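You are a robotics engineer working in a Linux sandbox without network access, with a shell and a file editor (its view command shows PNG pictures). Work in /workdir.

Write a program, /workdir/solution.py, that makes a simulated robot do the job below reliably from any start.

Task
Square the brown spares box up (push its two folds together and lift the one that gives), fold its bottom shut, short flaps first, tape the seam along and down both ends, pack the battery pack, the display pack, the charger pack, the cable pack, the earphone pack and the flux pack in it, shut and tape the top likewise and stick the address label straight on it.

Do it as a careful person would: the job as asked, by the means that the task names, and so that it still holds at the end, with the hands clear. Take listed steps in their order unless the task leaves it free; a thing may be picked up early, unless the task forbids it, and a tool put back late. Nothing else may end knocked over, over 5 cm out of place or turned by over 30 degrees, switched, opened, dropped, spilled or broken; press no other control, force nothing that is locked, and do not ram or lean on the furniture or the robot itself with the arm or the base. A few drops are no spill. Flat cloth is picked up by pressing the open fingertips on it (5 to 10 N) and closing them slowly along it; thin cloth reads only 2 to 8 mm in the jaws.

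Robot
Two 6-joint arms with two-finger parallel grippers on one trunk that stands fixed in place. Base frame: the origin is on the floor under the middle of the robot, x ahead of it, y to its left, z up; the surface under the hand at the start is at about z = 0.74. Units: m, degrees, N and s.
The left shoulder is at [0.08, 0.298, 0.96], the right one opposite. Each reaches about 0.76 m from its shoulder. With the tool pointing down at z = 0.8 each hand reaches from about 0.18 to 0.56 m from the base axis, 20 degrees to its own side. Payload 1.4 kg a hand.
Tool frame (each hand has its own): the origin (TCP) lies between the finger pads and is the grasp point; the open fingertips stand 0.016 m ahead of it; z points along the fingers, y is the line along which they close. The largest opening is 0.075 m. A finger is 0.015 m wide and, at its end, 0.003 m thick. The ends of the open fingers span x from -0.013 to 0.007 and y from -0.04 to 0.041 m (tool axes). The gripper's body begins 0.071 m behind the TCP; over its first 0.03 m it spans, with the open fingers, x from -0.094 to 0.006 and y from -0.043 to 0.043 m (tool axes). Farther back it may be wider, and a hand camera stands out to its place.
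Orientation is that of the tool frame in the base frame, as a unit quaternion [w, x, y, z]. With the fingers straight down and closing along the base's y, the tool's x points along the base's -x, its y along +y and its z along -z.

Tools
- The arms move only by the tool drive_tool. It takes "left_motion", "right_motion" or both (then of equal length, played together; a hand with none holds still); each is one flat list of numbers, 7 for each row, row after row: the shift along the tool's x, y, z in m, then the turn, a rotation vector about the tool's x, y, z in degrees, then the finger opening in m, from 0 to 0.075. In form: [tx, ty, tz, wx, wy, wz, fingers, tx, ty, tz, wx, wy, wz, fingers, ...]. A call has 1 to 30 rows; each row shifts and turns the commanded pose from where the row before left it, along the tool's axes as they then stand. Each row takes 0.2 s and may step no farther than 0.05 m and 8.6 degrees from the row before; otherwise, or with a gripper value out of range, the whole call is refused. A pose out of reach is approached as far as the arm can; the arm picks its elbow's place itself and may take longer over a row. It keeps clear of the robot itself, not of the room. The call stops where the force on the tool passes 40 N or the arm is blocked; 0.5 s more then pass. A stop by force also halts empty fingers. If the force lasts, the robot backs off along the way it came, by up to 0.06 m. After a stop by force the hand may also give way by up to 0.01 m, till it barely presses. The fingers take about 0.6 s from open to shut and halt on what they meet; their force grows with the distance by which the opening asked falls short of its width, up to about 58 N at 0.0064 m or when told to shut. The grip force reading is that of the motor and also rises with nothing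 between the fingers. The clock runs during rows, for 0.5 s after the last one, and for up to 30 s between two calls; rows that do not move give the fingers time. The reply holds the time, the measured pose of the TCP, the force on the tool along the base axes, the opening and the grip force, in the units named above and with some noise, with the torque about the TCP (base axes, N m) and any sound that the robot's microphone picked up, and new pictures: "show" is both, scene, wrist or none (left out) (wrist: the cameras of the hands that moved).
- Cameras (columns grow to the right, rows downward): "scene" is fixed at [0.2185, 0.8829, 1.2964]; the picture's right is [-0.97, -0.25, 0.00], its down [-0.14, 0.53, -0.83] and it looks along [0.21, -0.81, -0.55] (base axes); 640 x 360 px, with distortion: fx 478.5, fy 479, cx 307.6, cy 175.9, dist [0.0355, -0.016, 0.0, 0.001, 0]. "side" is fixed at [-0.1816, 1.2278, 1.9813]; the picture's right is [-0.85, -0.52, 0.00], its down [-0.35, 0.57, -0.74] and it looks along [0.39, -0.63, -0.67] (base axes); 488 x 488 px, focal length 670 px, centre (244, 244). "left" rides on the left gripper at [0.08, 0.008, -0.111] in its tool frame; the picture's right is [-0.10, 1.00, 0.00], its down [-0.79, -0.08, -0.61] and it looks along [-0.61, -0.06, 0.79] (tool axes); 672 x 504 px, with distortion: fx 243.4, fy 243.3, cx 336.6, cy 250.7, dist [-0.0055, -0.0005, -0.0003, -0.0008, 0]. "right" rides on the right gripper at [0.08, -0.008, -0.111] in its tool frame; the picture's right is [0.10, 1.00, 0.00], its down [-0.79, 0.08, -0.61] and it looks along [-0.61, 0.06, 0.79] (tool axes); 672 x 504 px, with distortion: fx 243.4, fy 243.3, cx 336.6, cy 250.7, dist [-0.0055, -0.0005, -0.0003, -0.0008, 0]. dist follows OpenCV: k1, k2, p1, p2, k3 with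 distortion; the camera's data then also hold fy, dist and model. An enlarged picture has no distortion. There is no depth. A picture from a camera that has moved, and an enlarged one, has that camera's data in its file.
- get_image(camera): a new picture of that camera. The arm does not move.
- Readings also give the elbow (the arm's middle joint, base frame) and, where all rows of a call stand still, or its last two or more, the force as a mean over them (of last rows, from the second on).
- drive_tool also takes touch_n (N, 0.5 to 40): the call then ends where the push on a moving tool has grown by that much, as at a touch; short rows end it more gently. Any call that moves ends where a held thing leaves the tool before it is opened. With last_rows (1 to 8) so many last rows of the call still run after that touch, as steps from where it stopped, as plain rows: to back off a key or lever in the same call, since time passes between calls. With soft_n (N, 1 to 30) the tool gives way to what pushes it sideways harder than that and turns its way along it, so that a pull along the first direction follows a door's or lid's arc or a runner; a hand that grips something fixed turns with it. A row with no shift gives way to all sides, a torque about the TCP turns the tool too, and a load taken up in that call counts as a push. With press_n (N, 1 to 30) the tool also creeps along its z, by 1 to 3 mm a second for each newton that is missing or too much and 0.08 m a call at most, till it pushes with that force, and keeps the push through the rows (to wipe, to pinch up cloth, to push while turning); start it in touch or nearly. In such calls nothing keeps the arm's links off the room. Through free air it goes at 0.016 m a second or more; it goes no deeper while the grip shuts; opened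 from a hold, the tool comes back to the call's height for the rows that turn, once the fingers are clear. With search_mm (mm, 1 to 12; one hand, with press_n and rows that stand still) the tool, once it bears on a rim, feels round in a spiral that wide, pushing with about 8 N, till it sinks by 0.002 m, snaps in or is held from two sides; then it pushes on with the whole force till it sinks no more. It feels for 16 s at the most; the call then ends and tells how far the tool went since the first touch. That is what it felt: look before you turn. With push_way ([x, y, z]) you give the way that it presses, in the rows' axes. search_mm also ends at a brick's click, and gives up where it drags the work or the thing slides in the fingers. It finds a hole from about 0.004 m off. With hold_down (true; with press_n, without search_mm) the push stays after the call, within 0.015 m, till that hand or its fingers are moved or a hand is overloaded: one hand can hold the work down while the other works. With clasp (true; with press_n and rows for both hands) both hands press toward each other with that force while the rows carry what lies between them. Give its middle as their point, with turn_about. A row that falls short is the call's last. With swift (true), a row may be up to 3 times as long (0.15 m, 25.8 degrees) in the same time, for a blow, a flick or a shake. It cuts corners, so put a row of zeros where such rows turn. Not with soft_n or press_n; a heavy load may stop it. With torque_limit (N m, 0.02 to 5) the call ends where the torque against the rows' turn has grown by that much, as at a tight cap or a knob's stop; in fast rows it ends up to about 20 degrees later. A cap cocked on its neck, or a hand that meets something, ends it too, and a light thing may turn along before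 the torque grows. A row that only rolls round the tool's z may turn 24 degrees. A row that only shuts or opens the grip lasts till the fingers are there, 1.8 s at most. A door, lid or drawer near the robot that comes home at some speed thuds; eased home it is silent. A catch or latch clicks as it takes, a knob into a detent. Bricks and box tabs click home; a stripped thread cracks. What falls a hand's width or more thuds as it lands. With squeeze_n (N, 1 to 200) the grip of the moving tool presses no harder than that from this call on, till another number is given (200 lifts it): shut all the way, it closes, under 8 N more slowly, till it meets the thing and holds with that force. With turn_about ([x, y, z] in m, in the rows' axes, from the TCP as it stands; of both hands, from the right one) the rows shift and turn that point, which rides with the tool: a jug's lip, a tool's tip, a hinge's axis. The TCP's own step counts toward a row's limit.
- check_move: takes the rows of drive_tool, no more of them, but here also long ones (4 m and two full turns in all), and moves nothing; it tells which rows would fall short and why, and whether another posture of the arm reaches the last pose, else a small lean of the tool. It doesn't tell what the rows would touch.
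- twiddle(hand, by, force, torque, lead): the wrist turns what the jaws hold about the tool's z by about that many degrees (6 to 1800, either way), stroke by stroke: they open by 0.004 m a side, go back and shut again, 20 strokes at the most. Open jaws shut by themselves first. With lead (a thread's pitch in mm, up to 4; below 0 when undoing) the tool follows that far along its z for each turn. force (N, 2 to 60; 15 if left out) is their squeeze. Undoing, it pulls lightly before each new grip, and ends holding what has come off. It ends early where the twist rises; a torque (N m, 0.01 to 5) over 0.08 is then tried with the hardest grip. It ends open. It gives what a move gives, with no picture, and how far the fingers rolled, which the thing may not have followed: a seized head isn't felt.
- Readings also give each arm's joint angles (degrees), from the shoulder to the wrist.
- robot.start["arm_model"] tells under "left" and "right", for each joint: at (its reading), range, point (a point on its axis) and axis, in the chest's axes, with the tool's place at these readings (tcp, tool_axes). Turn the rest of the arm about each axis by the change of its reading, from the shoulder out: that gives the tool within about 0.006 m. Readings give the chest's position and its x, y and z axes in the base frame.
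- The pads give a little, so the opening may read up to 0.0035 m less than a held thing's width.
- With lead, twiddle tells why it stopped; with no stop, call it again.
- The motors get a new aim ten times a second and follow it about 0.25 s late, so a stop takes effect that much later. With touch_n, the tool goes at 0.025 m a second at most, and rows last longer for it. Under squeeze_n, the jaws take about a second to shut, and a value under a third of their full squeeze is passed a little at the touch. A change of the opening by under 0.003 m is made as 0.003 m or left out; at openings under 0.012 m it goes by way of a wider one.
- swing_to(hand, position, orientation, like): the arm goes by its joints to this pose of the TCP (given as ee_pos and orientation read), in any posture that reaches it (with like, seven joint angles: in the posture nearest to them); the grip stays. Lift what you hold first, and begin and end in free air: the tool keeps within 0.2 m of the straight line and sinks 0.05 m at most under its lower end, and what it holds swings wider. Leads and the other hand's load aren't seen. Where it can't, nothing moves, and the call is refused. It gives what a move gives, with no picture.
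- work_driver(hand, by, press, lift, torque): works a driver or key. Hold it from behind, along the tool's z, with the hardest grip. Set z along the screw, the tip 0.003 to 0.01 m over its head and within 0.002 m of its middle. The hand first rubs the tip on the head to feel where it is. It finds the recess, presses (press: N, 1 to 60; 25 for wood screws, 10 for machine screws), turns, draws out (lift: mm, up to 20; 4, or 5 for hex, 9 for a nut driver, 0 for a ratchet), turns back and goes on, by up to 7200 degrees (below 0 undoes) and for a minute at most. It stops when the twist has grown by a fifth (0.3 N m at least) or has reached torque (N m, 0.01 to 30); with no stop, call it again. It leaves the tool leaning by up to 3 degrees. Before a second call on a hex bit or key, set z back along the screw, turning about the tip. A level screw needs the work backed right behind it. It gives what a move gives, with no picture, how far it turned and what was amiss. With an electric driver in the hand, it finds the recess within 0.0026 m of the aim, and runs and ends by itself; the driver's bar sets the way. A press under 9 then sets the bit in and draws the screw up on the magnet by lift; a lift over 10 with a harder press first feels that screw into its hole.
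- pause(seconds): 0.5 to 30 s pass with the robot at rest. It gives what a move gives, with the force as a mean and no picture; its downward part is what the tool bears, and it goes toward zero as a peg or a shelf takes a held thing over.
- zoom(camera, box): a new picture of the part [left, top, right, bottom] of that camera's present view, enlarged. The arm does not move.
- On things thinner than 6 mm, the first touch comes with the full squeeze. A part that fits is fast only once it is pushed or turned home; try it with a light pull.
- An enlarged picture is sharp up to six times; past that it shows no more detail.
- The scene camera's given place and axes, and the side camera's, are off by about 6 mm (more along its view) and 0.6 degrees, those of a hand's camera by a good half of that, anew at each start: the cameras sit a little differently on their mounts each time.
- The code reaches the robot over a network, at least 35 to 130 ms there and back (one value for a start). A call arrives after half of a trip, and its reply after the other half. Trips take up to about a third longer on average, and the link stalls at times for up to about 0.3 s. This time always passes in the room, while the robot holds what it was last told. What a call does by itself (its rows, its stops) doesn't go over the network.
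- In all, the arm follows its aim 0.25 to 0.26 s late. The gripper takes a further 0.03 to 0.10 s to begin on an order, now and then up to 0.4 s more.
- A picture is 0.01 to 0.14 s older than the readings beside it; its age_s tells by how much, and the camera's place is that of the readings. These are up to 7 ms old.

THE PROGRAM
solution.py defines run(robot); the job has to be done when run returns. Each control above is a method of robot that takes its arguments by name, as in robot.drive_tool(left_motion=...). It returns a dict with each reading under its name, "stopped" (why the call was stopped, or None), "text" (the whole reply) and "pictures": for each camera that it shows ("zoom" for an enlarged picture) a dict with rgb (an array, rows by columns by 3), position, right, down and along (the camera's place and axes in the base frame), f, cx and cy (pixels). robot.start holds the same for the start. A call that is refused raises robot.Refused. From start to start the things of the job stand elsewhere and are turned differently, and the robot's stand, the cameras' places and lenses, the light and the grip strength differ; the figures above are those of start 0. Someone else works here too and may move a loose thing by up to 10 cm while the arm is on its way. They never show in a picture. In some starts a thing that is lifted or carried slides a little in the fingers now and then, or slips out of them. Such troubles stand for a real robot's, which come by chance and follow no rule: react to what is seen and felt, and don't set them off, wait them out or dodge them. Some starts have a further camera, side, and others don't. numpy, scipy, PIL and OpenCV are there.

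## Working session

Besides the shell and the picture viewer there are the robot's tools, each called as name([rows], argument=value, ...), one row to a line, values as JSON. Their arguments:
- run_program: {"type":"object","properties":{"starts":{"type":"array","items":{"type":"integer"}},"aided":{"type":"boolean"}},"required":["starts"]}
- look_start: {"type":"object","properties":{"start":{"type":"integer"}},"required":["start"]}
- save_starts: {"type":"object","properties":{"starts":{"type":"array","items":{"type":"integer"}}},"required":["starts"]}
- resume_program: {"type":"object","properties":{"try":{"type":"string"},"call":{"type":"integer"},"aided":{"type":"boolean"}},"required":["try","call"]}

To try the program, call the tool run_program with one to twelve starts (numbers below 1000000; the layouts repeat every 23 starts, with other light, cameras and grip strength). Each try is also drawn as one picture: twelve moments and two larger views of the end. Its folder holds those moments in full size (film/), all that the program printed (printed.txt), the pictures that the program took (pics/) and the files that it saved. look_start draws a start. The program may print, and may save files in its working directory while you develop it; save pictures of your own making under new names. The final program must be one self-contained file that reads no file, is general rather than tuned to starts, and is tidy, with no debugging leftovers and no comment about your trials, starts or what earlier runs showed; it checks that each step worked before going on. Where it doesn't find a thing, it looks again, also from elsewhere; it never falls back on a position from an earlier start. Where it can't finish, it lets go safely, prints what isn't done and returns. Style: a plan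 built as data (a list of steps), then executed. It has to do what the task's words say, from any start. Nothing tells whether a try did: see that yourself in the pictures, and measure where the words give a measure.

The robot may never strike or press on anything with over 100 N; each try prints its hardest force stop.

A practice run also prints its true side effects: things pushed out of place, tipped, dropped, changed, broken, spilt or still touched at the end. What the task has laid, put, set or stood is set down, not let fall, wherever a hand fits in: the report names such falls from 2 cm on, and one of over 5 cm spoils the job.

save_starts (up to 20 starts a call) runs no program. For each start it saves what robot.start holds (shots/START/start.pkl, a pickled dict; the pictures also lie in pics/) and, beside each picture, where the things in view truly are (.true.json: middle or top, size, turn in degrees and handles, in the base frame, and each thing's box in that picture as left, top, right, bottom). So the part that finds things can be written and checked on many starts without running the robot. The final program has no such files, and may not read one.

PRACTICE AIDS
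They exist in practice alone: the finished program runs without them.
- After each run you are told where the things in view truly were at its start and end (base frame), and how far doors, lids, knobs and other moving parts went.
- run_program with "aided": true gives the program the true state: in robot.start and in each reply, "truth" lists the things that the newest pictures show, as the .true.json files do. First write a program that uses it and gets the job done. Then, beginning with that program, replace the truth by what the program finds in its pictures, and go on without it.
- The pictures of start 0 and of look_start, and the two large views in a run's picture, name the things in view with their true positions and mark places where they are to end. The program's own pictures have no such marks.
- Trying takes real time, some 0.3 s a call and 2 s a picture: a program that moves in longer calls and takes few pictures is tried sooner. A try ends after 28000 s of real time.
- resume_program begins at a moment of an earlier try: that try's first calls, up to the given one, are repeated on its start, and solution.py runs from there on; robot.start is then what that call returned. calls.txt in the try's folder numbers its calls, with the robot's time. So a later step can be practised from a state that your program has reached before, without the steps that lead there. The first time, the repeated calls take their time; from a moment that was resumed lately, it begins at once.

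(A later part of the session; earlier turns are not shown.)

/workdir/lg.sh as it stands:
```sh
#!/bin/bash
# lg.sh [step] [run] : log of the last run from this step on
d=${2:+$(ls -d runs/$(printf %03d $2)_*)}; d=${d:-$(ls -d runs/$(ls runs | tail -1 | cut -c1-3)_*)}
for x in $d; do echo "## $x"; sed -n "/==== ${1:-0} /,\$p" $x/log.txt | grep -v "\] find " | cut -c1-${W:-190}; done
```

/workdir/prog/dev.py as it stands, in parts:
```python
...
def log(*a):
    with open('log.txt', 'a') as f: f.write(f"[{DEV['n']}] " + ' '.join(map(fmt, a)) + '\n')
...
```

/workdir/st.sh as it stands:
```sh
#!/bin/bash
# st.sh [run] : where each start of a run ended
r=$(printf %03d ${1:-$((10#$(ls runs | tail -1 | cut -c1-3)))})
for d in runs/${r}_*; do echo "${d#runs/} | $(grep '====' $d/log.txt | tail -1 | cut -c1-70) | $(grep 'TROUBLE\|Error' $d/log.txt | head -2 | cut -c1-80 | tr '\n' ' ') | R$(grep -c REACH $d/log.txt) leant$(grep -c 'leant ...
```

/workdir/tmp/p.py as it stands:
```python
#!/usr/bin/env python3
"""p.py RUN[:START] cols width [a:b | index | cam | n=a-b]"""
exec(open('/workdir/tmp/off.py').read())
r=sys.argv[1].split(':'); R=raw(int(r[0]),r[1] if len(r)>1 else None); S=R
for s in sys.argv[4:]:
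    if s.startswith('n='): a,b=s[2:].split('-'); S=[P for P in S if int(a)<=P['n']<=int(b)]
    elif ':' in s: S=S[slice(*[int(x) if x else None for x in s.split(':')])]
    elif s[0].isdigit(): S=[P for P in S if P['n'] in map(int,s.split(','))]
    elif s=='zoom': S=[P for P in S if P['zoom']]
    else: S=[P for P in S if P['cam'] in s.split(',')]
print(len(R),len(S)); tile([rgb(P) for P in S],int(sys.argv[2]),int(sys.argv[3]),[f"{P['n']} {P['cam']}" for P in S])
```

run_program(starts=[7,10,11,17,18,23,25,27], aided=true)

```text
start 7: the program ran to its end; ended at 1700 s after 1225 calls; force stops 1, the hardest at 40 N; side effects: none; picture: runs/088_start7/film.png
truly, at the start (base frame, m): brown spares box middle [0.36, 0.105, 0.742], turned -90.0 degrees; battery pack middle [0.23, 0.282, 0.751], turned -3.0 degrees; brown spares box inside top [0.318, 0.105, 0.818], turned -90.0 degrees; display pack middle [0.28, 0.461, 0.752], turned 34.0 degrees; charger pack middle [0.562, 0.052, 0.758], turned -112.0 degrees; cable pack middle [0.519, 0.193, 0.754], turned 179.0 degrees; earphone pack middle [0.546, -0.048, 0.755], turned 59.0 degrees; flux pack middle [0.316, 0.253, 0.756], turned 139.0 degrees; address label middle [0.495, -0.397, 0.815], turned -90.0 degrees; brown spares box back bottom flap middle [0.274, -0.045, 0.751], turned to 0.0 degrees (shut 90.0, open 0.0); brown spares box left bottom flap middle [0.278, 0.14, 0.748], turned to 0.0 degrees (shut 90.0, open 0.0); brown spares box left wall middle [0.36, 0.14, 0.748], turned to 2.0 degrees (shut 90.0, open 0.0); brown spares box back wall middle [0.36, -0.045, 0.751], turned to 178.0 degrees (shut 90.0, open 0.0); brown spares box front bottom flap middle [0.274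, 0.105, 0.742], turned to 0.0 degrees (shut 90.0, open 0.0); brown spares box left top flap middle [0.442, 0.14, 0.748], turned to 0.0 degrees (shut 90.0, open 0.0); brown spares box back top flap middle [0.446, -0.045, 0.751], turned to 0.0 degrees (shut 90.0, open 0.0)
truly, at the end (base frame, m): brown spares box middle [0.476, 0.036, 0.79], turned -79.0 degrees; address label middle [0.431, 0.025, 0.84], turned 9.0 degrees; red tape gun middle [0.381, -0.252, 0.769], turned 3.0 degrees; brown spares box left top flap middle [0.387, 0.093, 0.832], turned to 93.5 degrees (shut 90.0, open 0.0); brown spares box left wall middle [0.379, 0.13, 0.79], turned to 89.0 degrees (shut 90.0, open 0.0); brown spares box right top flap middle [0.414, -0.052, 0.834], turned to 90.1 degrees (shut 90.0, open 0.0); brown spares box right wall middle [0.422, -0.089, 0.79], turned to 89.0 degrees (shut 90.0, open 0.0); brown spares box back top flap middle [0.363, 0.012, 0.838], turned to 90.3 degrees (shut 90.0, open 0.0); brown spares box front top flap middle [0.438, 0.029, 0.838], turned to 90.3 degrees (shut 90.0, open 0.0); label feeder middle [0.521, -0.397, 0.777], turned -90.0 degrees; brown spares box back wall middle [0.326, 0.005, 0.79], turned to 91.0 degrees (shut 90.0, open 0.0); yellow scrap tray middle [0.46, 0.575, 0.752], turned -90.0 degrees
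truly, parts that move: brown spares box back bottom flap turns from 90 (shut) to 0 (open) degrees: 0 at the start, -19.5 to 90.5 on the way, 90 at the end; brown spares box left bottom flap turns from 90 (shut) to 0 (open) degrees: 0 at the start, 0 to 154.9 on the way, 90.7 at the end; brown spares box left wall turns from 90 (shut) to 0 (open) degrees: 2 at the start, 2 to 135 on the way, 89 at the end; brown spares box back wall turns from 90 (shut) to 0 (open) degrees: 178 at the start, 45 to 178 on the way, 91 at the end; brown spares box front bottom flap turns from 90 (shut) to 0 (open) degrees: 0 at the start, -1.5 to 90.4 on the way, 90 at the end; brown spares box left top flap turns from 90 (shut) to 0 (open) degrees: 0 at the start, 0 to 154.3 on the way, 93.5 at the end; brown spares box back top flap turns from 90 (shut) to 0 (open) degrees: 0 at the start, -0.7 to 90.5 on the way, 90.3 at the end; brown spares box front top flap turns from 90 (shut) to 0 (open) degrees: 0 at the start, -0.3 to 90.5 on the way, 90.3 at the end
The box is packed, taped and labelled.

start 10: the program ran to its end; ended at 1813 s after 1285 calls; force stops 0; side effects: none; picture: runs/088_start10/film.png
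truly, at the start (base frame, m): brown spares box middle [0.411, 0.144, 0.742], turned -104.0 degrees; battery pack middle [0.229, 0.284, 0.751], turned 7.0 degrees; brown spares box inside top [0.37, 0.154, 0.818], turned -104.0 degrees; display pack middle [0.28, 0.389, 0.752], turned 90.0 degrees; charger pack middle [0.607, 0.253, 0.758], turned -81.0 degrees; cable pack middle [0.294, 0.489, 0.754], turned 71.0 degrees; earphone pack middle [0.559, 0.38, 0.755], turned 134.0 degrees; flux pack middle [0.423, 0.327, 0.756], turned -124.0 degrees; address label middle [0.483, -0.401, 0.815], turned -95.0 degrees; brown spares box back bottom flap middle [0.291, 0.02, 0.751], turned to 0.0 degrees (shut 90.0, open 0.0); brown spares box back wall middle [0.375, -0.001, 0.751], turned to 178.0 degrees (shut 90.0, open 0.0); brown spares box front bottom flap middle [0.327, 0.165, 0.742], turned to 0.0 degrees (shut 90.0, open 0.0); brown spares box left bottom flap middle [0.34, 0.198, 0.748], turned to 0.0 degrees (shut 90.0, open 0.0); brown spares box back top flap middle [0.459, -0.022, 0.751], turned to 0.0 degrees (shut 90.0, open 0.0); brown spares box left wall middle [0.42, 0.178, 0.748], turned to 2.0 degrees (shut 90.0, open 0.0); yellow scrap tray middle [0.46, 0.575, 0.752], turned -90.0 degrees
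truly, at the end (base frame, m): brown spares box middle [0.487, 0.029, 0.79], turned -81.0 degrees; address label middle [0.437, 0.02, 0.84], turned 10.0 degrees; red tape gun middle [0.38, -0.24, 0.769], turned -2.0 degrees; brown spares box left top flap middle [0.4, 0.088, 0.832], turned to 93.5 degrees (shut 90.0, open 0.0); brown spares box left wall middle [0.393, 0.126, 0.79], turned to 89.0 degrees (shut 90.0, open 0.0); brown spares box right top flap middle [0.422, -0.057, 0.834], turned to 90.0 degrees (shut 90.0, open 0.0); brown spares box right wall middle [0.429, -0.095, 0.79], turned to 89.0 degrees (shut 90.0, open 0.0); brown spares box back top flap middle [0.373, 0.008, 0.838], turned to 90.3 degrees (shut 90.0, open 0.0); label feeder middle [0.509, -0.403, 0.777], turned -95.0 degrees; brown spares box left bottom flap middle [0.4, 0.088, 0.746], turned to 90.6 degrees (shut 90.0, open 0.0); brown spares box front top flap middle [0.449, 0.023, 0.838], turned to 90.3 degrees (shut 90.0, open 0.0); brown spares box back wall middle [0.335, 0.002, 0.79], turned to 91.0 degrees (shut 90.0, open 0.0); yellow scrap tray middle [0.46, 0.575, 0.752], turned -90.0 degrees
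truly, parts that move: brown spares box back bottom flap turns from 90 (shut) to 0 (open) degrees: 0 at the start, -18.2 to 90.5 on the way, 90 at the end; brown spares box back wall turns from 90 (shut) to 0 (open) degrees: 178 at the start, 45 to 178 on the way, 91 at the end; brown spares box front bottom flap turns from 90 (shut) to 0 (open) degrees: 0 at the start, -1.5 to 90.4 on the way, 90 at the end; brown spares box left bottom flap turns from 90 (shut) to 0 (open) degrees: 0 at the start, 0 to 154.7 on the way, 90.6 at the end; brown spares box back top flap turns from 90 (shut) to 0 (open) degrees: 0 at the start, -0.8 to 90.5 on the way, 90.3 at the end; brown spares box left wall turns from 90 (shut) to 0 (open) degrees: 2 at the start, 2 to 135 on the way, 89 at the end; brown spares box right wall turns from 90 (shut) to 0 (open) degrees: 2 at the start, 2 to 135 on the way, 89 at the end; brown spares box right top flap turns from 90 (shut) to 0 (open) degrees: -0 at the start, -0 to 137.8 on the way, 90 at the end
The box is packed, taped and labelled.

start 11: the program ran to its end; ended at 1706 s after 1287 calls; force stops 0; side effects: none; picture: runs/088_start11/film.png
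truly, at the start (base frame, m): brown spares box middle [0.432, 0.141, 0.742], turned -84.0 degrees; battery pack middle [0.613, 0.34, 0.751], turned -77.0 degrees; brown spares box inside top [0.39, 0.136, 0.818], turned -84.0 degrees; display pack middle [0.408, 0.394, 0.752], turned 54.0 degrees; charger pack middle [0.5, 0.326, 0.758], turned 163.0 degrees; cable pack middle [0.614, 0.166, 0.754], turned 94.0 degrees; earphone pack middle [0.711, 0.288, 0.755], turned -20.0 degrees; flux pack middle [0.645, 0.486, 0.756], turned 111.0 degrees; address label middle [0.673, -0.353, 0.815], turned -82.0 degrees; brown spares box back bottom flap middle [0.362, -0.018, 0.751], turned to 0.0 degrees (shut 90.0, open 0.0); brown spares box left bottom flap middle [0.346, 0.167, 0.748], turned to 0.0 degrees (shut 90.0, open 0.0); brown spares box front bottom flap middle [0.346, 0.131, 0.742], turned to 0.0 degrees (shut 90.0, open 0.0); brown spares box left wall middle [0.428, 0.176, 0.748], turned to 2.0 degrees (shut 90.0, open 0.0); brown spares box back wall middle [0.448, -0.008, 0.751], turned to 178.0 degrees (shut 90.0, open 0.0); brown spares box left top flap middle [0.51, 0.185, 0.748], turned to 0.0 degrees (shut 90.0, open 0.0); brown spares box front top flap middle [0.518, 0.15, 0.742], turned to 0.0 degrees (shut 90.0, open 0.0)
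truly, at the end (base frame, m): brown spares box middle [0.526, 0.03, 0.79], turned -79.0 degrees; cable pack middle [0.485, 0.027, 0.782], turned -79.0 degrees; address label middle [0.481, 0.017, 0.84], turned 5.0 degrees; brown spares box left top flap middle [0.437, 0.087, 0.832], turned to 93.4 degrees (shut 90.0, open 0.0); brown spares box left wall middle [0.429, 0.124, 0.79], turned to 89.0 degrees (shut 90.0, open 0.0); brown spares box right top flap middle [0.464, -0.058, 0.834], turned to 90.0 degrees (shut 90.0, open 0.0); brown spares box right wall middle [0.472, -0.095, 0.79], turned to 89.0 degrees (shut 90.0, open 0.0); brown spares box back top flap middle [0.413, 0.006, 0.838], turned to 90.3 degrees (shut 90.0, open 0.0); brown spares box back wall middle [0.375, -0.001, 0.79], turned to 91.0 degrees (shut 90.0, open 0.0); brown spares box front top flap middle [0.488, 0.023, 0.838], turned to 90.3 degrees (shut 90.0, open 0.0); red tape gun middle [0.547, -0.171, 0.769], turned -2.0 degrees
truly, parts that move: brown spares box back bottom flap turns from 90 (shut) to 0 (open) degrees: 0 at the start, -21.6 to 90.5 on the way, 90 at the end; brown spares box left bottom flap turns from 90 (shut) to 0 (open) degrees: 0 at the start, 0 to 154.4 on the way, 90.4 at the end; brown spares box front bottom flap turns from 90 (shut) to 0 (open) degrees: 0 at the start, 0 to 90.4 on the way, 90 at the end; brown spares box left wall turns from 90 (shut) to 0 (open) degrees: 2 at the start, 2 to 135 on the way, 89 at the end; brown spares box back wall turns from 90 (shut) to 0 (open) degrees: 178 at the start, 45 to 178 on the way, 91 at the end; brown spares box left top flap turns from 90 (shut) to 0 (open) degrees: 0 at the start, 0 to 154 on the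 way, 93.4 at the end; brown spares box front top flap turns from 90 (shut) to 0 (open) degrees: 0 at the start, -1.4 to 90.5 on the way, 90.3 at the end; brown spares box back top flap turns from 90 (shut) to 0 (open) degrees: 0 at the start, -1.2 to 90.5 on the way, 90.3 at the end
The box is packed, taped and labelled.

start 17: the program ran to its end; ended at 1714 s after 1243 calls; force stops 0; side effects: none; picture: runs/088_start17/film.png
truly, at the start (base frame, m): brown spares box middle [0.321, 0.142, 0.742], turned -90.0 degrees; battery pack middle [0.205, 0.386, 0.751], turned 101.0 degrees; brown spares box inside top [0.279, 0.142, 0.818], turned -90.0 degrees; display pack middle [0.535, 0.414, 0.752], turned -12.0 degrees; charger pack middle [0.33, 0.335, 0.758], turned -167.0 degrees; cable pack middle [0.312, 0.49, 0.754], turned -54.0 degrees; earphone pack middle [0.505, 0.163, 0.755], turned -76.0 degrees; flux pack middle [0.496, 0.296, 0.756], turned -151.0 degrees; address label middle [0.473, -0.356, 0.815], turned -89.0 degrees; brown spares box back bottom flap middle [0.234, -0.008, 0.751], turned to 0.0 degrees (shut 90.0, open 0.0); brown spares box back wall middle [0.32, -0.008, 0.751], turned to 178.0 degrees (shut 90.0, open 0.0); brown spares box front bottom flap middle [0.234, 0.142, 0.742], turned to 0.0 degrees (shut 90.0, open 0.0); brown spares box back top flap middle [0.407, -0.009, 0.751], turned to 0.0 degrees (shut 90.0, open 0.0); brown spares box left bottom flap middle [0.238, 0.177, 0.748], turned to 0.0 degrees (shut 90.0, open 0.0); brown spares box left wall middle [0.321, 0.177, 0.748], turned to 2.0 degrees (shut 90.0, open 0.0); brown spares box front top flap middle [0.407, 0.141, 0.742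], turned to 0.0 degrees (shut 90.0, open 0.0)
truly, at the end (base frame, m): brown spares box middle [0.482, 0.034, 0.79], turned -79.0 degrees; address label middle [0.432, 0.023, 0.84], turned 5.0 degrees; red tape gun middle [0.367, -0.204, 0.769], turned 2.0 degrees; brown spares box left top flap middle [0.393, 0.091, 0.832], turned to 93.2 degrees (shut 90.0, open 0.0); brown spares box left wall middle [0.386, 0.129, 0.79], turned to 88.9 degrees (shut 90.0, open 0.0); brown spares box right top flap middle [0.42, -0.054, 0.834], turned to 90.0 degrees (shut 90.0, open 0.0); brown spares box right wall middle [0.428, -0.091, 0.79], turned to 88.9 degrees (shut 90.0, open 0.0); label feeder middle [0.499, -0.355, 0.777], turned -89.0 degrees; brown spares box back top flap middle [0.369, 0.01, 0.838], turned to 90.3 degrees (shut 90.0, open 0.0); brown spares box front top flap middle [0.444, 0.027, 0.838], turned to 90.3 degrees (shut 90.0, open 0.0); brown spares box back wall middle [0.332, 0.003, 0.79], turned to 91.1 degrees (shut 90.0, open 0.0); yellow scrap tray middle [0.41, 0.625, 0.752], turned -90.0 degrees
truly, parts that move: brown spares box back bottom flap turns from 90 (shut) to 0 (open) degrees: 0 at the start, -17.5 to 90.4 on the way, 90 at the end; brown spares box back wall turns from 90 (shut) to 0 (open) degrees: 178 at the start, 45 to 178 on the way, 91.1 at the end; brown spares box front bottom flap turns from 90 (shut) to 0 (open) degrees: 0 at the start, -0.1 to 90.4 on the way, 90 at the end; brown spares box back top flap turns from 90 (shut) to 0 (open) degrees: 0 at the start, -0.9 to 90.5 on the way, 90.3 at the end; brown spares box left bottom flap turns from 90 (shut) to 0 (open) degrees: 0 at the start, 0 to 154.5 on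 the way, 90.5 at the end; brown spares box left wall turns from 90 (shut) to 0 (open) degrees: 2 at the start, 2 to 135 on the way, 88.9 at the end; brown spares box front top flap turns from 90 (shut) to 0 (open) degrees: 0 at the start, -0.4 to 90.5 on the way, 90.3 at the end; brown spares box left top flap turns from 90 (shut) to 0 (open) degrees: 0 at the start, 0 to 153.7 on the way, 93.2 at the end
The box is packed, taped and labelled.

start 18: the program ran to its end; ended at 1637 s after 1210 calls; force stops 0; side effects: none; picture: runs/088_start18/film.png
truly, at the start (base frame, m): brown spares box middle [0.331, 0.179, 0.742], turned -78.0 degrees; battery pack middle [0.613, 0.398, 0.751], turned 153.0 degrees; brown spares box inside top [0.29, 0.17, 0.818], turned -78.0 degrees; display pack middle [0.381, 0.57, 0.752], turned 115.0 degrees; charger pack middle [0.61, 0.12, 0.758], turned 86.0 degrees; cable pack middle [0.426, 0.386, 0.754], turned 50.0 degrees; earphone pack middle [0.519, 0.471, 0.755], turned 93.0 degrees; flux pack middle [0.537, 0.207, 0.756], turned 111.0 degrees; address label middle [0.548, -0.346, 0.815], turned -91.0 degrees; brown spares box back bottom flap middle [0.279, 0.014, 0.751], turned to 0.0 degrees (shut 90.0, open 0.0); brown spares box back wall middle [0.363, 0.033, 0.751], turned to 178.0 degrees (shut 90.0, open 0.0); brown spares box front bottom flap middle [0.247, 0.161, 0.742], turned to 0.0 degrees (shut 90.0, open 0.0); brown spares box left bottom flap middle [0.243, 0.196, 0.748], turned to 0.0 degrees (shut 90.0, open 0.0); brown spares box back top flap middle [0.448, 0.052, 0.751], turned to 0.0 degrees (shut 90.0, open 0.0); brown spares box right top flap middle [0.451,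 0.017, 0.744], turned to -0.0 degrees (shut 90.0, open 0.0); brown spares box left wall middle [0.323, 0.214, 0.748], turned to 2.0 degrees (shut 90.0, open 0.0)
truly, at the end (base frame, m): brown spares box middle [0.485, 0.037, 0.79], turned -79.0 degrees; address label middle [0.436, 0.026, 0.84], turned 9.0 degrees; brown spares box left top flap middle [0.397, 0.094, 0.832], turned to 93.2 degrees (shut 90.0, open 0.0); brown spares box left wall middle [0.389, 0.131, 0.79], turned to 89.0 degrees (shut 90.0, open 0.0); red tape gun middle [0.407, -0.183, 0.769], turned 3.0 degrees; brown spares box right top flap middle [0.423, -0.051, 0.834], turned to 90.1 degrees (shut 90.0, open 0.0); brown spares box right wall middle [0.431, -0.089, 0.79], turned to 89.0 degrees (shut 90.0, open 0.0); brown spares box back top flap middle [0.372, 0.013, 0.838], turned to 90.3 degrees (shut 90.0, open 0.0); brown spares box front top flap middle [0.448, 0.03, 0.838], turned to 90.3 degrees (shut 90.0, open 0.0); brown spares box back wall middle [0.335, 0.006, 0.79], turned to 91.0 degrees (shut 90.0, open 0.0); label feeder middle [0.574, -0.347, 0.777], turned -91.0 degrees
truly, parts that move: brown spares box back bottom flap turns from 90 (shut) to 0 (open) degrees: 0 at the start, -17.6 to 90.5 on the way, 90 at the end; brown spares box back wall turns from 90 (shut) to 0 (open) degrees: 178 at the start, 45 to 178 on the way, 91 at the end; brown spares box front bottom flap turns from 90 (shut) to 0 (open) degrees: 0 at the start, 0 to 90.4 on the way, 90 at the end; brown spares box left bottom flap turns from 90 (shut) to 0 (open) degrees: 0 at the start, 0 to 154.2 on the way, 90.3 at the end; brown spares box back top flap turns from 90 (shut) to 0 (open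) degrees: 0 at the start, -1.1 to 90.5 on the way, 90.3 at the end; brown spares box right top flap turns from 90 (shut) to 0 (open) degrees: -0 at the start, -0 to 137.8 on the way, 90.1 at the end; brown spares box left wall turns from 90 (shut) to 0 (open) degrees: 2 at the start, 2 to 135 on the way, 89 at the end; brown spares box left top flap turns from 90 (shut) to 0 (open) degrees: 0 at the start, 0 to 153.7 on the way, 93.2 at the end
The box is packed, taped and labelled.

start 23: the program ran to its end; ended at 1599 s after 1198 calls; force stops 1, the hardest at 40 N; side effects: none; picture: runs/088_start23/film.png
truly, at the start (base frame, m): brown spares box middle [0.38, 0.088, 0.742], turned -88.0 degrees; battery pack middle [0.638, 0.177, 0.751], turned 23.0 degrees; brown spares box inside top [0.337, 0.086, 0.818], turned -88.0 degrees; display pack middle [0.36, 0.274, 0.752], turned -154.0 degrees; charger pack middle [0.541, 0.328, 0.758], turned 38.0 degrees; cable pack middle [0.631, 0.374, 0.754], turned -170.0 degrees; earphone pack middle [0.352, 0.425, 0.755], turned 172.0 degrees; flux pack middle [0.45, 0.366, 0.756], turned -152.0 degrees; address label middle [0.606, -0.405, 0.815], turned -83.0 degrees; brown spares box back bottom flap middle [0.3, -0.066, 0.751], turned to 0.0 degrees (shut 90.0, open 0.0); brown spares box back wall middle [0.386, -0.062, 0.751], turned to 178.0 degrees (shut 90.0, open 0.0); brown spares box front bottom flap middle [0.293, 0.084, 0.742], turned to 0.0 degrees (shut 90.0, open 0.0); brown spares box left bottom flap middle [0.296, 0.119, 0.748], turned to 0.0 degrees (shut 90.0, open 0.0); brown spares box left wall middle [0.378, 0.123, 0.748], turned to 2.0 degrees (shut 90.0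, open 0.0); brown spares box back top flap middle [0.472, -0.058, 0.751], turned to 0.0 degrees (shut 90.0, open 0.0); brown spares box left top flap middle [0.46, 0.126, 0.748], turned to 0.0 degrees (shut 90.0, open 0.0)
truly, at the end (base frame, m): brown spares box middle [0.49, 0.04, 0.79], turned -78.0 degrees; address label middle [0.442, 0.029, 0.84], turned 9.0 degrees; brown spares box left top flap middle [0.401, 0.095, 0.832], turned to 93.4 degrees (shut 90.0, open 0.0); brown spares box left wall middle [0.392, 0.132, 0.79], turned to 88.9 degrees (shut 90.0, open 0.0); red tape gun middle [0.466, -0.233, 0.769], turned -1.0 degrees; brown spares box right top flap middle [0.43, -0.049, 0.834], turned to 90.0 degrees (shut 90.0, open 0.0); brown spares box right wall middle [0.438, -0.087, 0.79], turned to 88.9 degrees (shut 90.0, open 0.0); brown spares box back top flap middle [0.377, 0.014, 0.838], turned to 90.3 degrees (shut 90.0, open 0.0); brown spares box front top flap middle [0.453, 0.032, 0.838], turned to 90.3 degrees (shut 90.0, open 0.0); brown spares box back wall middle [0.34, 0.006, 0.79], turned to 91.1 degrees (shut 90.0, open 0.0); label feeder middle [0.632, -0.401, 0.777], turned -83.0 degrees
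truly, parts that move: brown spares box back bottom flap turns from 90 (shut) to 0 (open) degrees: 0 at the start, -19 to 90.5 on the way, 90 at the end; brown spares box back wall turns from 90 (shut) to 0 (open) degrees: 178 at the start, 45 to 178 on the way, 91.1 at the end; brown spares box front bottom flap turns from 90 (shut) to 0 (open) degrees: 0 at the start, -1.5 to 90.4 on the way, 90 at the end; brown spares box left bottom flap turns from 90 (shut) to 0 (open) degrees: 0 at the start, 0 to 154.4 on the way, 90.4 at the end; brown spares box left wall turns from 90 (shut) to 0 (open) degrees: 2 at the start, 2 to 135 on the way, 88.9 at the end; brown spares box back top flap turns from 90 (shut) to 0 (open) degrees: 0 at the start, -0.5 to 90.5 on the way, 90.3 at the end; brown spares box left top flap turns from 90 (shut) to 0 (open) degrees: 0 at the start, 0 to 154 on the way, 93.4 at the end; brown spares box right wall turns from 90 (shut) to 0 (open) degrees: 2 at the start, 2 to 135 on the way, 88.9 at the end
The box is packed, taped and labelled.

start 25: the program ran to its end; ended at 1116 s after 806 calls; force stops 0; side effects: none; picture: runs/088_start25/film.png
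truly, at the start (base frame, m): brown spares box middle [0.46, 0.017, 0.742], turned -59.0 degrees; battery pack middle [0.386, 0.258, 0.751], turned 99.0 degrees; brown spares box inside top [0.424, -0.005, 0.818], turned -59.0 degrees; display pack middle [0.509, 0.286, 0.752], turned 37.0 degrees; charger pack middle [0.491, 0.414, 0.758], turned 90.0 degrees; cable pack middle [0.645, 0.102, 0.754], turned 43.0 degrees; earphone pack middle [0.701, 0.378, 0.755], turned -84.0 degrees; flux pack middle [0.621, 0.218, 0.756], turned -29.0 degrees; address label middle [0.71, -0.43, 0.815], turned -81.0 degrees; brown spares box left bottom flap middle [0.371, 0.005, 0.748], turned to 0.0 degrees (shut 90.0, open 0.0); brown spares box front bottom flap middle [0.386, -0.027, 0.742], turned to 0.0 degrees (shut 90.0, open 0.0); brown spares box left wall middle [0.442, 0.047, 0.748], turned to 2.0 degrees (shut 90.0, open 0.0); brown spares box left top flap middle [0.513, 0.089, 0.748], turned to 0.0 degrees (shut 90.0, open 0.0); brown spares box back bottom flap middle [0.462, -0.156, 0.751], turned to 0.0 degrees (shut 90.0, open 0.0); brown spares box front top flap middle [0.534, 0.061, 0.742], turned to 0.0 degrees (shut 90.0, open 0.0); brown spares box back wall middle [0.537, -0.112, 0.751], turned to 178.0 degrees (shut 90.0, open 0.0)
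truly, at the end (base frame, m): brown spares box middle [0.442, 0.06, 0.79], turned -35.0 degrees; battery pack middle [0.481, -0.013, 0.758], turned -35.0 degrees; cable pack middle [0.418, 0.024, 0.782], turned -35.0 degrees; earphone pack middle [0.753, 0.407, 0.755], turned -85.0 degrees; flux pack middle [0.622, 0.291, 0.756], turned -22.0 degrees; address label middle [0.71, -0.43, 0.815], turned -81.0 degrees; brown spares box back top flap middle [0.359, -0.07, 0.876], turned to 0.1 degrees (shut 90.0, open 0.0); brown spares box left top flap middle [0.309, 0.059, 0.872], turned to 0.3 degrees (shut 90.0, open 0.0); brown spares box front top flap middle [0.442, 0.06, 0.876], turned to 0.4 degrees (shut 90.0, open 0.0); brown spares box back wall middle [0.359, -0.07, 0.79], turned to 92.6 degrees (shut 90.0, open 0.0); brown spares box left wall middle [0.309, 0.059, 0.79], turned to 87.4 degrees (shut 90.0, open 0.0); brown spares box right top flap middle [0.492, -0.069, 0.872], turned to -0.0 degrees (shut 90.0, open 0.0); red tape gun middle [0.49, -0.345, 0.769], turned 51.0 degrees; brown spares box left bottom flap middle [0.341, 0.039, 0.746], turned to 91.0 degrees (shut 90.0, open 0.0); brown spares box right wall middle [0.492, -0.069, 0.79], turned to 87.4 degrees (shut 90.0, open 0.0); brown spares box back bottom flap middle [0.381, -0.038, 0.742], turned to 90.3 degrees (shut 90.0, open 0.0)
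truly, parts that move: brown spares box left bottom flap turns from 90 (shut) to 0 (open) degrees: 0 at the start, 0 to 155 on the way, 91 at the end; brown spares box front bottom flap turns from 90 (shut) to 0 (open) degrees: 0 at the start, -1.5 to 90.4 on the way, 90.2 at the end; brown spares box left wall turns from 90 (shut) to 0 (open) degrees: 2 at the start, 2 to 135 on the way, 87.4 at the end; brown spares box left top flap turns from 90 (shut) to 0 (open) degrees: 0 at the start, 0 to 0.3 on the way, 0.3 at the end; brown spares box back bottom flap turns from 90 (shut) to 0 (open) degrees: 0 at the start, -18.3 to 90.5 on the way, 90.3 at the end; brown spares box front top flap turns from 90 (shut) to 0 (open) degrees: 0 at the start, -0.6 to 2.6 on the way, 0.4 at the end; brown spares box back wall turns from 90 (shut) to 0 (open) degrees: 178 at the start, 45 to 178 on the way, 92.6 at the end; brown spares box back top flap turns from 90 (shut) to 0 (open) degrees: 0 at the start, -0.7 to 1.8 on the way, 0.1 at the end
Could not pack the earphone pack: the earphone pack is out of reach.
Not done: pack the earphone pack; pack the flux pack; turn the box for its short flaps; fold the short top flaps; turn the box for taping; fold the long top flaps; tape the top; turn the box for the label; put the tape gun back; stick the label on; smooth the label down.

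start 27: the program ran to its end; ended at 1696 s after 1282 calls; force stops 0; side effects: none; picture: runs/088_start27/film.png
truly, at the start (base frame, m): brown spares box middle [0.382, 0.133, 0.742], turned -104.0 degrees; battery pack middle [0.545, 0.422, 0.751], turned -47.0 degrees; brown spares box inside top [0.341, 0.143, 0.818], turned -104.0 degrees; display pack middle [0.347, 0.518, 0.752], turned -171.0 degrees; charger pack middle [0.456, 0.303, 0.758], turned 53.0 degrees; cable pack middle [0.412, 0.406, 0.754], turned -86.0 degrees; earphone pack middle [0.24, 0.371, 0.755], turned 69.0 degrees; flux pack middle [0.331, 0.329, 0.756], turned -90.0 degrees; address label middle [0.613, -0.255, 0.815], turned -118.0 degrees; brown spares box back bottom flap middle [0.262, 0.007, 0.751], turned to 0.0 degrees (shut 90.0, open 0.0); brown spares box back wall middle [0.346, -0.013, 0.751], turned to 178.0 degrees (shut 90.0, open 0.0); brown spares box front bottom flap middle [0.298, 0.153, 0.742], turned to 0.0 degrees (shut 90.0, open 0.0); brown spares box left bottom flap middle [0.31, 0.186, 0.748], turned to 0.0 degrees (shut 90.0, open 0.0); brown spares box left wall middle [0.39, 0.167, 0.748], turned to 2.0 degrees (shut 90.0, open 0.0); brown spares box back top flap middle [0.43, -0.034, 0.751], turned to 0.0 degrees (shut 90.0, open 0.0); brown spares box front top flap middle [0.466, 0.112, 0.742], turned to 0.0 degrees (shut 90.0, open 0.0)
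truly, at the end (base frame, m): brown spares box middle [0.477, 0.036, 0.79], turned -79.0 degrees; address label middle [0.613, -0.255, 0.815], turned -118.0 degrees; red tape gun middle [0.362, -0.214, 0.769], turned -3.0 degrees; brown spares box left top flap middle [0.389, 0.093, 0.832], turned to 93.2 degrees (shut 90.0, open 0.0); brown spares box left wall middle [0.382, 0.13, 0.79], turned to 89.0 degrees (shut 90.0, open 0.0); brown spares box right top flap middle [0.415, -0.052, 0.833], turned to 91.0 degrees (shut 90.0, open 0.0); brown spares box right wall middle [0.422, -0.09, 0.79], turned to 89.0 degrees (shut 90.0, open 0.0); brown spares box back top flap middle [0.364, 0.012, 0.838], turned to 90.3 degrees (shut 90.0, open 0.0); brown spares box left bottom flap middle [0.389, 0.093, 0.746], turned to 90.2 degrees (shut 90.0, open 0.0); brown spares box front top flap middle [0.44, 0.029, 0.838], turned to 90.4 degrees (shut 90.0, open 0.0); brown spares box back wall middle [0.327, 0.005, 0.79], turned to 91.0 degrees (shut 90.0, open 0.0); label feeder middle [0.636, -0.267, 0.777], turned -118.0 degrees
truly, parts that move: brown spares box back bottom flap turns from 90 (shut) to 0 (open) degrees: 0 at the start, -18.4 to 90.4 on the way, 90 at the end; brown spares box back wall turns from 90 (shut) to 0 (open) degrees: 178 at the start, 45 to 178 on the way, 91 at the end; brown spares box front bottom flap turns from 90 (shut) to 0 (open) degrees: 0 at the start, -1.9 to 90.4 on the way, 90 at the end; brown spares box left bottom flap turns from 90 (shut) to 0 (open) degrees: 0 at the start, 0 to 154.3 on the way, 90.2 at the end; brown spares box left wall turns from 90 (shut) to 0 (open) degrees: 2 at the start, 2 to 135 on the way, 89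 at the end; brown spares box back top flap turns from 90 (shut) to 0 (open) degrees: 0 at the start, -0.9 to 90.4 on the way, 90.3 at the end; brown spares box front top flap turns from 90 (shut) to 0 (open) degrees: 0 at the start, -0.2 to 90.5 on the way, 90.4 at the end; brown spares box left top flap turns from 90 (shut) to 0 (open) degrees: 0 at the start, 0 to 153.7 on the way, 93.2 at the end
Could not stick the label on: the label is out of reach.
Not done: stick the label on; smooth the label down.
```

```bash
cd /workdir; ./st.sh; df -h . | tail -1
```

```text
088_start10 | [1258] ==== 26 smooth the label down  clock 1759 |  | R0 leant0 stop0 thud0
088_start11 | [1260] ==== 26 smooth the label down  clock 1653 |  | R0 leant2 stop0 thud0
088_start17 | [1216] ==== 26 smooth the label down  clock 1660 |  | R0 leant0 stop0 thud0
088_start18 | [1183] ==== 26 smooth the label down  clock 1585 |  | R2 leant0 stop0 thud0
088_start23 | [1171] ==== 26 smooth the label down  clock 1547 |  | R0 leant0 stop1 thud0
088_start25 | [771] ==== 16 pack the earphone pack  clock 1053 | [799] TROUBLE the earphone pack is out of reach  | R0 leant0 stop1 thud1
088_start27 | [1271] ==== 25 stick the label on  clock 1682 | [1275] TROUBLE the label is out of reach  | R0 leant0 stop1 thud1
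088_start7 | [1198] ==== 26 smooth the label down  clock 1650 |  | R0 leant0 stop1 thud0
/dev/vda        252G  7.3G   74G   9% /
```

```bash
cd /workdir; cat > ev.sh <<'E'
#!/bin/bash
# ev.sh [run] : stops, thuds, leans with their steps
r=$(printf %03d ${1:-$((10#$(ls runs | tail -1 | cut -c1-3)))})
for d in runs/${r}_*; do awk -v d=${d#runs/} '/====/{s=$3} /stopped|thud|leant|REACH|FAULT|BLOCKED/{print d, "step", s, substr($0,1,'${W:-200}')}' $d/log.txt; done
E
chmod +x ev.sh; ./ev.sh; for s in 7 11 17; do grep "LAB\|\] label" runs/088_start$s/log.txt | cut -c1-170 | sed -n '3,5p;8,9p;12,13p'; done
```

```text
088_start11 step 9 [338] TEXT (the right forearm leant on something, up to 7 N)
088_start11 step 9 [339] TEXT (the right forearm leant on something, up to 9 N)
088_start18 step 3 [180] REACH left overbend move 6 7 -4 [-38 60 55 90 55 -44]
088_start18 step 4 [213] REACH left stand_up move 2 3 -7 [34 47 28 90 77 -45]
088_start23 step 26 [1174] TEXT (stopped in row 6 (left hand): the force on the tool passed its limit at 40 N (the readings are from after the stop); the commanded pose is now the measured one)
088_start25 step 6 [282] TEXT (heard: thud stopped in row 5 (right hand): the held thing left the tool; the commanded pose is now the measured one)
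088_start27 step 17 [803] TEXT (heard: thud stopped in row 7 (left hand): the held thing left the tool; the commanded pose is now the measured one)
088_start27 step 22 [1059] FAULT the tape has parted too soon
088_start7 step 26 [1200] TEXT (stopped in row 29 (left hand): the force on the tool passed its limit at 40 N (the readings are from after the stop); the commanded pose is now the measured one)
[1165] label ([0.4518 -0.02755 0.9392 100.9 32.8 2.981] [0.0017 0.001499 0.001531 0.6016 1.002 1.204] 0.745 149) expected [0.4495 -0.03109 0.938] 100.8
[1166] LAB held [4 22 66] yaw -2.813 tilt 36 age 0 F (0.2 0.6 1.8)
[1175] LAB laid [-3 22 10] yaw -2.813 tilt 7 age 0 F (-4.5 -0.7 1.3)
[1195] LAB out [-1 22 2] yaw -1.813 tilt 0 age 0 F (0 1.1 -1.6)
[1201] LAB lane [-1 22 -1] yaw -1.813 tilt 0 age 0 F (0.4 0.8 0.2)
[1221] label ([0.4499 -0.03273 0.841 99.44 0.7356 -0.4779] [0.001782 0.001654 0.0003875 0.5258 0.342 0.4045] 0.9889 178) expected [0.4499 -0.03105 0.841] 101
[1225] LAB end [-1 22 -1] yaw -2.027 tilt 0 age 0 F (1.4 1 2.1)
[1222] label ([0.5048 -0.02462 0.9375 105.6 35.45 23.16] [0.002948 0.002257 0.003202 0.8267 1.439 1.183] 0.6485 107) expected [0.4927 -0.03047 0.938] 100.5
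[1223] LAB held [16 34 55] yaw -8.528 tilt 39 age 0 F (-3 -1.7 0.8)
[1236] LAB laid [6 30 8] yaw -6.528 tilt 2 age 0 F (0.6 0.4 2.7)
[1256] LAB out [8 27 -1] yaw -5.528 tilt 0 age 0 F (2.1 1.7 -3.5)
[1264] LAB lane [9 27 -1] yaw -5.528 tilt 0 age 0 F (1.3 0.6 -1.6)
[1283] label ([0.4863 -0.03398 0.841 95.44 0.1921 -0.09361] [0.001804 0.00161 0.0003878 0.4493 0.4094 0.4365] 0.9749 194) expected [0.4912 -0.03132 0.841] 101.2
[1287] LAB end [8 29 -1] yaw -6.215 tilt 0 age 0 F (2.4 1.8 1.8)
[1173] label ([0.4565 -0.03052 0.9385 104.6 34.72 23.95] [0.001832 0.001791 0.002189 0.7288 1.256 0.8774] 0.7241 126) expected [0.4495 -0.03008 0.938] 99.8
[1174] LAB held [16 25 57] yaw -9.801 tilt 40 age 0 F (3.9 1.3 -1.6)
[1191] LAB laid [-0 21 8] yaw -4.801 tilt 0 age 0 F (-2.4 0.5 -3.8)
[1211] LAB out [2 22 -0] yaw -4.801 tilt 0 age 0 F (2.3 2.4 -2.3)
[1220] LAB lane [2 22 -1] yaw -4.801 tilt 0 age 0 F (-0.4 1.2 -2.8)
[1239] label ([0.4427 -0.03296 0.841 95.2 0.4571 -0.203] [0.001773 0.00165 0.0003892 0.5837 0.3358 0.381] 1 188) expected [0.4537 -0.02927 0.841] 101.1
[1243] LAB end [2 19 -1] yaw -6.089 tilt 0 age 0 F (3.2 0.4 1.1)
```

```bash
cd /workdir && grep -h "\] pinch " runs/088_*/log.txt; W=150 ./lg.sh 16 88 | sed -n '/start25$/,/^##/p' | head -12; grep -B4 -A3 FAULT runs/088_start27/log.txt | cut -c1-120;  grep -B4 -A2 leant runs/088_start11/log.txt | cut -c1-120 | grep -v find; grep "survey\|berth" runs/088_start11/log.txt | cut -c1-110; grep -B3 -A8 thud runs/088_start25/log.txt | grep -v find| cut -c1-120; tmp/p.py 88:11 3 480 n=330-342
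```

```text
[1201] pinch [0.4831 -0.3974 -94.22] 0 25 1
[1204] pinch [0.6715 -0.3477 -81.46] 30 25 -1
[1153] pinch [0.4811 -0.3533 -89.03] 30 25 -1
[1133] pinch [0.5442 -0.3498 -91.37] 10 25 1
[1112] pinch [0.5937 -0.4093 -83.41] 30 25 -1
[1148] pinch [0.5025 -0.3995 -90.1] 10 25 1
## runs/088_start25
[771] ==== 16 pack the earphone pack  clock 1053
[775] fetch earphone [0.7102 0.3764 95.43] None
[775] way [[0.712 0.376] [0.672 0.376] [0.632 0.376] [0.592 0.376] [0.552 0.376] [0.512 0.376]] [0.508 0.376 0]
[782] dragged l tip [0.456 0.369 0.738] e [-7 -5 -1] F (3.7 0.5 -0.2) g 0
[799] fetch earphone [0.7631 0.4054 95.03] None
[799] TROUBLE the earphone pack is out of reach
[801]  T: c=[0.4006 -0.005026 0.79] front=[0.442, 0.06, 0.79] yaw=-35.0 tilt=90 th=[87.4] KB=90
## runs/088_start27
[1056] side 180 lean 61 at [-132 -15] miss [-1 0] N 4 [0.3 0] 
[1057] TEXT (heard: snap, rip)
[1057] side 180 lean 61 at [-130 -16] miss [-2 1] N 6 [0.2 0] rip
[1058] GUN centre [5 -4 -6] handle [6 0 -7] roller~ [4 -10 -4] box shift [-9 -2] -36 90 0
[1059] FAULT the tape has parted too soon
[1062] GUN centre [8 -3 -8] handle [8 2 -10] roller~ [8 -10 -5] box shift [-9 -2] -36 90 0
[1071] TEXT (heard: snap)
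[1073] 0.1 r tip [0.316 -0.21 0.843] e [-4 -2 -1] F (-0.7 0.1 -3.1) g 0.0218
[326] ==== 9 tape the bottom  clock 463.3
[332] gun [0.4175 -0.201 -40.1] ((0.418 -0.204 0.769) -40 0)
[336] close ([0.4157 -0.1986 -40.08] [0.001632 0.00169 0.3384] 0.8571 84)
[338] TEXT (the right forearm leant on something, up to 7 N)
[339] TEXT (the right forearm leant on something, up to 9 N)
[339] grip r tip [0.378 -0.175 0.754] e [11 8 10] F (-0.5 0 8.8) g 0.0219
[340] lifted r tip [0.37 -0.182 0.854] e [3 0 0] F (-0.3 0.2 -6) g 0.0219
[47] survey 0.332 -0.436 [0.5398 -0.1659 -0.7931] [0.6719 -0.3495 -82.11] {'battery': array([  0.6117,   0.344
[236] berth [0.416 -0.2 -40]
[273] close ([0.4916 -0.3541 0.05934] [0.002523 0.0019 0.4407] 0.8481 67)
[276] grip r tip [0.429 -0.37 0.75] e [-2 3 1] F (-2.4 0.1 3.7) g 0.0218
[277] lifted r tip [0.435 -0.376 0.858] e [3 -2 -1] F (-0.5 1 -6.4) g 0.0218
[282] TEXT (heard: thud stopped in row 5 (right hand): the held thing left the tool; the commanded pose is now the measu
[282] 0.1 r tip [0.472 -0.406 0.91] e [0 0 0] F (-0.5 0.1 0.2) g 0
[283] down r tip [0.472 -0.406 0.91] e [-0 -0 0] F (-0.3 0.2 0.1) g 0
[290] gun [0.52 -0.3673 64.38] ((0.514 -0.36 0.769) 64 0)
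[294] close ([0.52 -0.3663 63.76] [0.002098 0.002393 0.3819] 0.9268 76)
[297] grip r tip [0.51 -0.428 0.753] e [-0 1 4] F (-4.5 1 3.7) g 0.0218
[298] lifted r tip [0.512 -0.429 0.853] e [1 -1 -6] F (0.2 -0.4 -5.5) g 0.0218
[303] 0.1 r tip [0.464 -0.41 0.847] e [0 0 -2] F (0.7 0.3 -3.9) g 0.0218
327 4
```

View /workdir/tmp/m.png

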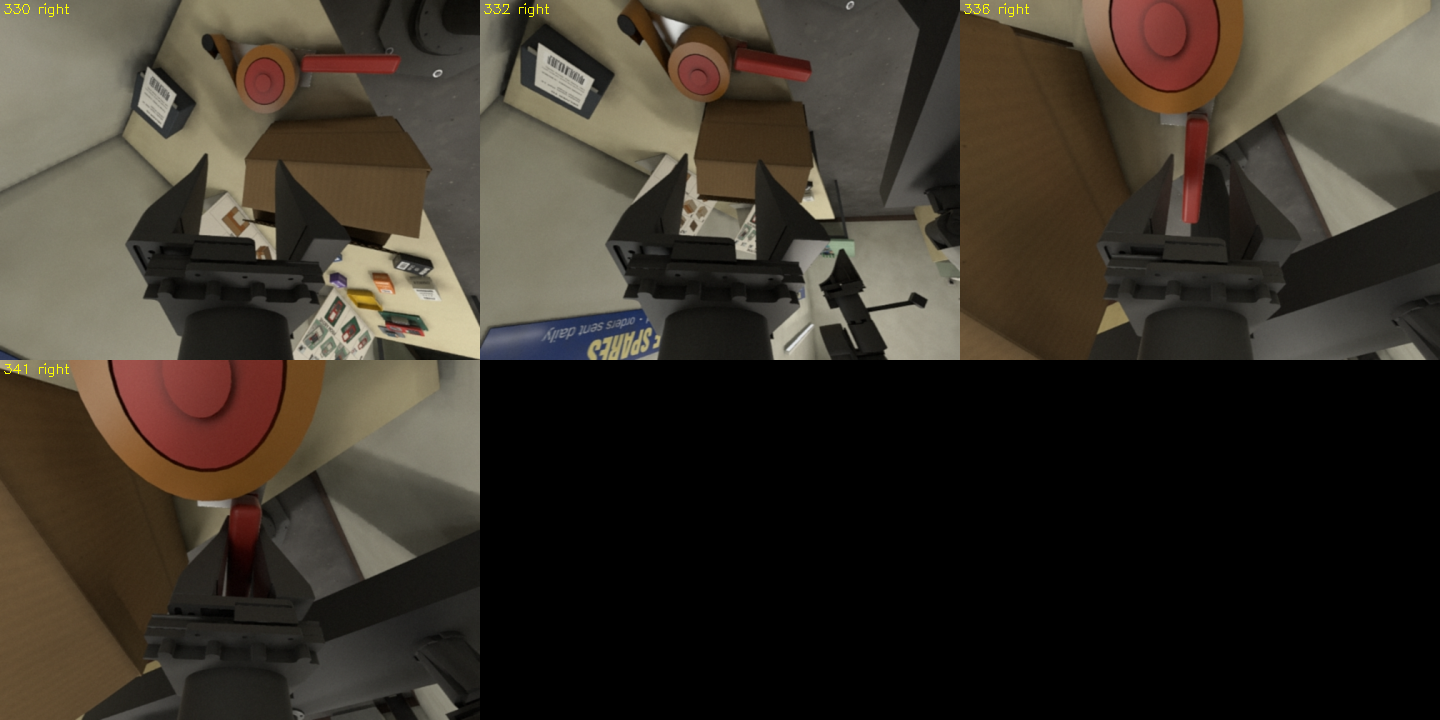

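```bash
cd /workdir && cat > tmp/g1.py <<'E'
import re,glob,sys
for f in sorted(glob.glob(f'runs/{int(sys.argv[1]):03d}_*/log.txt')):
    L=open(f).read().split('\n'); cur=None
    for i,l in enumerate(L):
        m=re.search(r'side (\d+) lean (\S+) at \[(\S+) (\S+)\].* N (\S+)',l)
        if m:
            s,ln,a,u,N=map(float,m.groups())
            if s==0 and N==0 and (cur is None or 'w' in cur): cur={'G':[]}
            if s==0 and N==5.5: cur['w']=(a,u)
            if s==90 and N==6: cur['land']=(a,u)
            if s==90: cur['end']=(a,u)
            if s==180 and N==6: cur['l2']=(a,u)
            if s==180: cur['cut']=(a,u,ln)
        m=re.search(r'roller~ \[(\S+) (\S+) (\S+)\]',l)
        if m and cur:
            cur['G'].append(tuple(int(float(x)) for x in m.groups()))
        if cur and 'down r' in l:
            G=cur.pop('G'); print(f[9:16],*[f"{k}={','.join(str(int(x)) for x in v)}" for k,v in cur.items()],G[0],G[3:5]); cur=None
E
python3 tmp/g1.py 88; cat > exp/x42.py <<'E'

def run(robot):
    robot.get_image(camera='scene'); robot.get_image(camera='left')
    try: robot.get_image(camera='side')
    except Exception: pass
    print(robot.start['text'])
E
cp exp/x42.py solution.py
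```

```text
start10 w=122,-11 end=-98,11 land=97,15 cut=-117,-59,38 l2=-120,-17 (5, -5, -8) [(3, 0, -2), (6, -2, -2)]
start10 w=121,-12 end=-100,11 land=94,16 cut=-125,-58,38 l2=-128,-17 (5, -6, -6) [(4, -1, -4), (7, -1, 0)]
start11 w=118,-11 end=-103,14 land=91,18 cut=-126,-62,42 l2=-131,-13 (10, -5, -8) [(8, 0, -7), (12, 2, -3)]
start11 w=120,-12 end=-104,14 land=93,17 cut=-127,-56,38 l2=-129,-14 (4, -4, -8) [(5, -1, -7), (8, 2, -4)]
start17 w=122,-12 end=-100,14 land=96,18 cut=-113,-57,38 l2=-126,-15 (8, -4, -8) [(2, 0, -7), (7, -2, -2)]
start17 w=122,-11 end=-102,14 land=96,17 cut=-125,-55,38 l2=-129,-12 (4, -5, -6) [(4, -6, -6), (7, -7, -3)]
start18 w=120,-10 end=-102,11 land=93,14 cut=-125,-64,42 l2=-128,-17 (10, 2, -7) [(5, 1, -4), (8, -1, 0)]
start18 w=120,-12 end=-102,10 land=94,14 cut=-125,-58,38 l2=-127,-17 (4, -3, -6) [(2, 1, -2), (4, 2, -1)]
start23 w=123,-12 end=-98,10 land=95,11 cut=-122,-66,42 l2=-123,-18 (6, 0, -3) [(0, 2, -2), (6, 1, 1)]
start23 w=123,-11 end=-98,10 land=96,11 cut=-122,-60,38 l2=-124,-18 (2, 2, -3) [(1, 0, 0), (3, 2, 1)]
start25 w=123,-13 end=-99,13 land=97,15 cut=-122,-62,42 l2=-123,-14 (4, -4, -7) [(2, -2, -2), (2, -4, -2)]
start27 w=123,-10 end=-98,13 land=97,14 cut=-117,-58,38 l2=-128,-13 (6, -6, -4) [(2, -4, -2), (8, -12, -2)]
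start27 w=122,-12 end=-100,12 land=94,14 cut=-130,-16,61 l2=-130,-16 (4, -13, -4) [(4, -13, -4), (6, -12, -1)]
start27 w=137,-12 end=-88,11 land=110,14 cut=-111,-59,38 l2=-114,-14 (-10, -4, -4) [(-12, -2, -5), (-8, -3, 0)]
start7/ w=123,-12 end=-98,11 land=96,12 cut=-123,-64,42 l2=-125,-16 (7, 1, -2) [(2, 2, -3), (7, 3, 0)]
start7/ w=124,-11 end=-98,11 land=96,12 cut=-121,-58,38 l2=-123,-17 (3, 0, -4) [(0, 2, -3), (4, 1, -3)]
```

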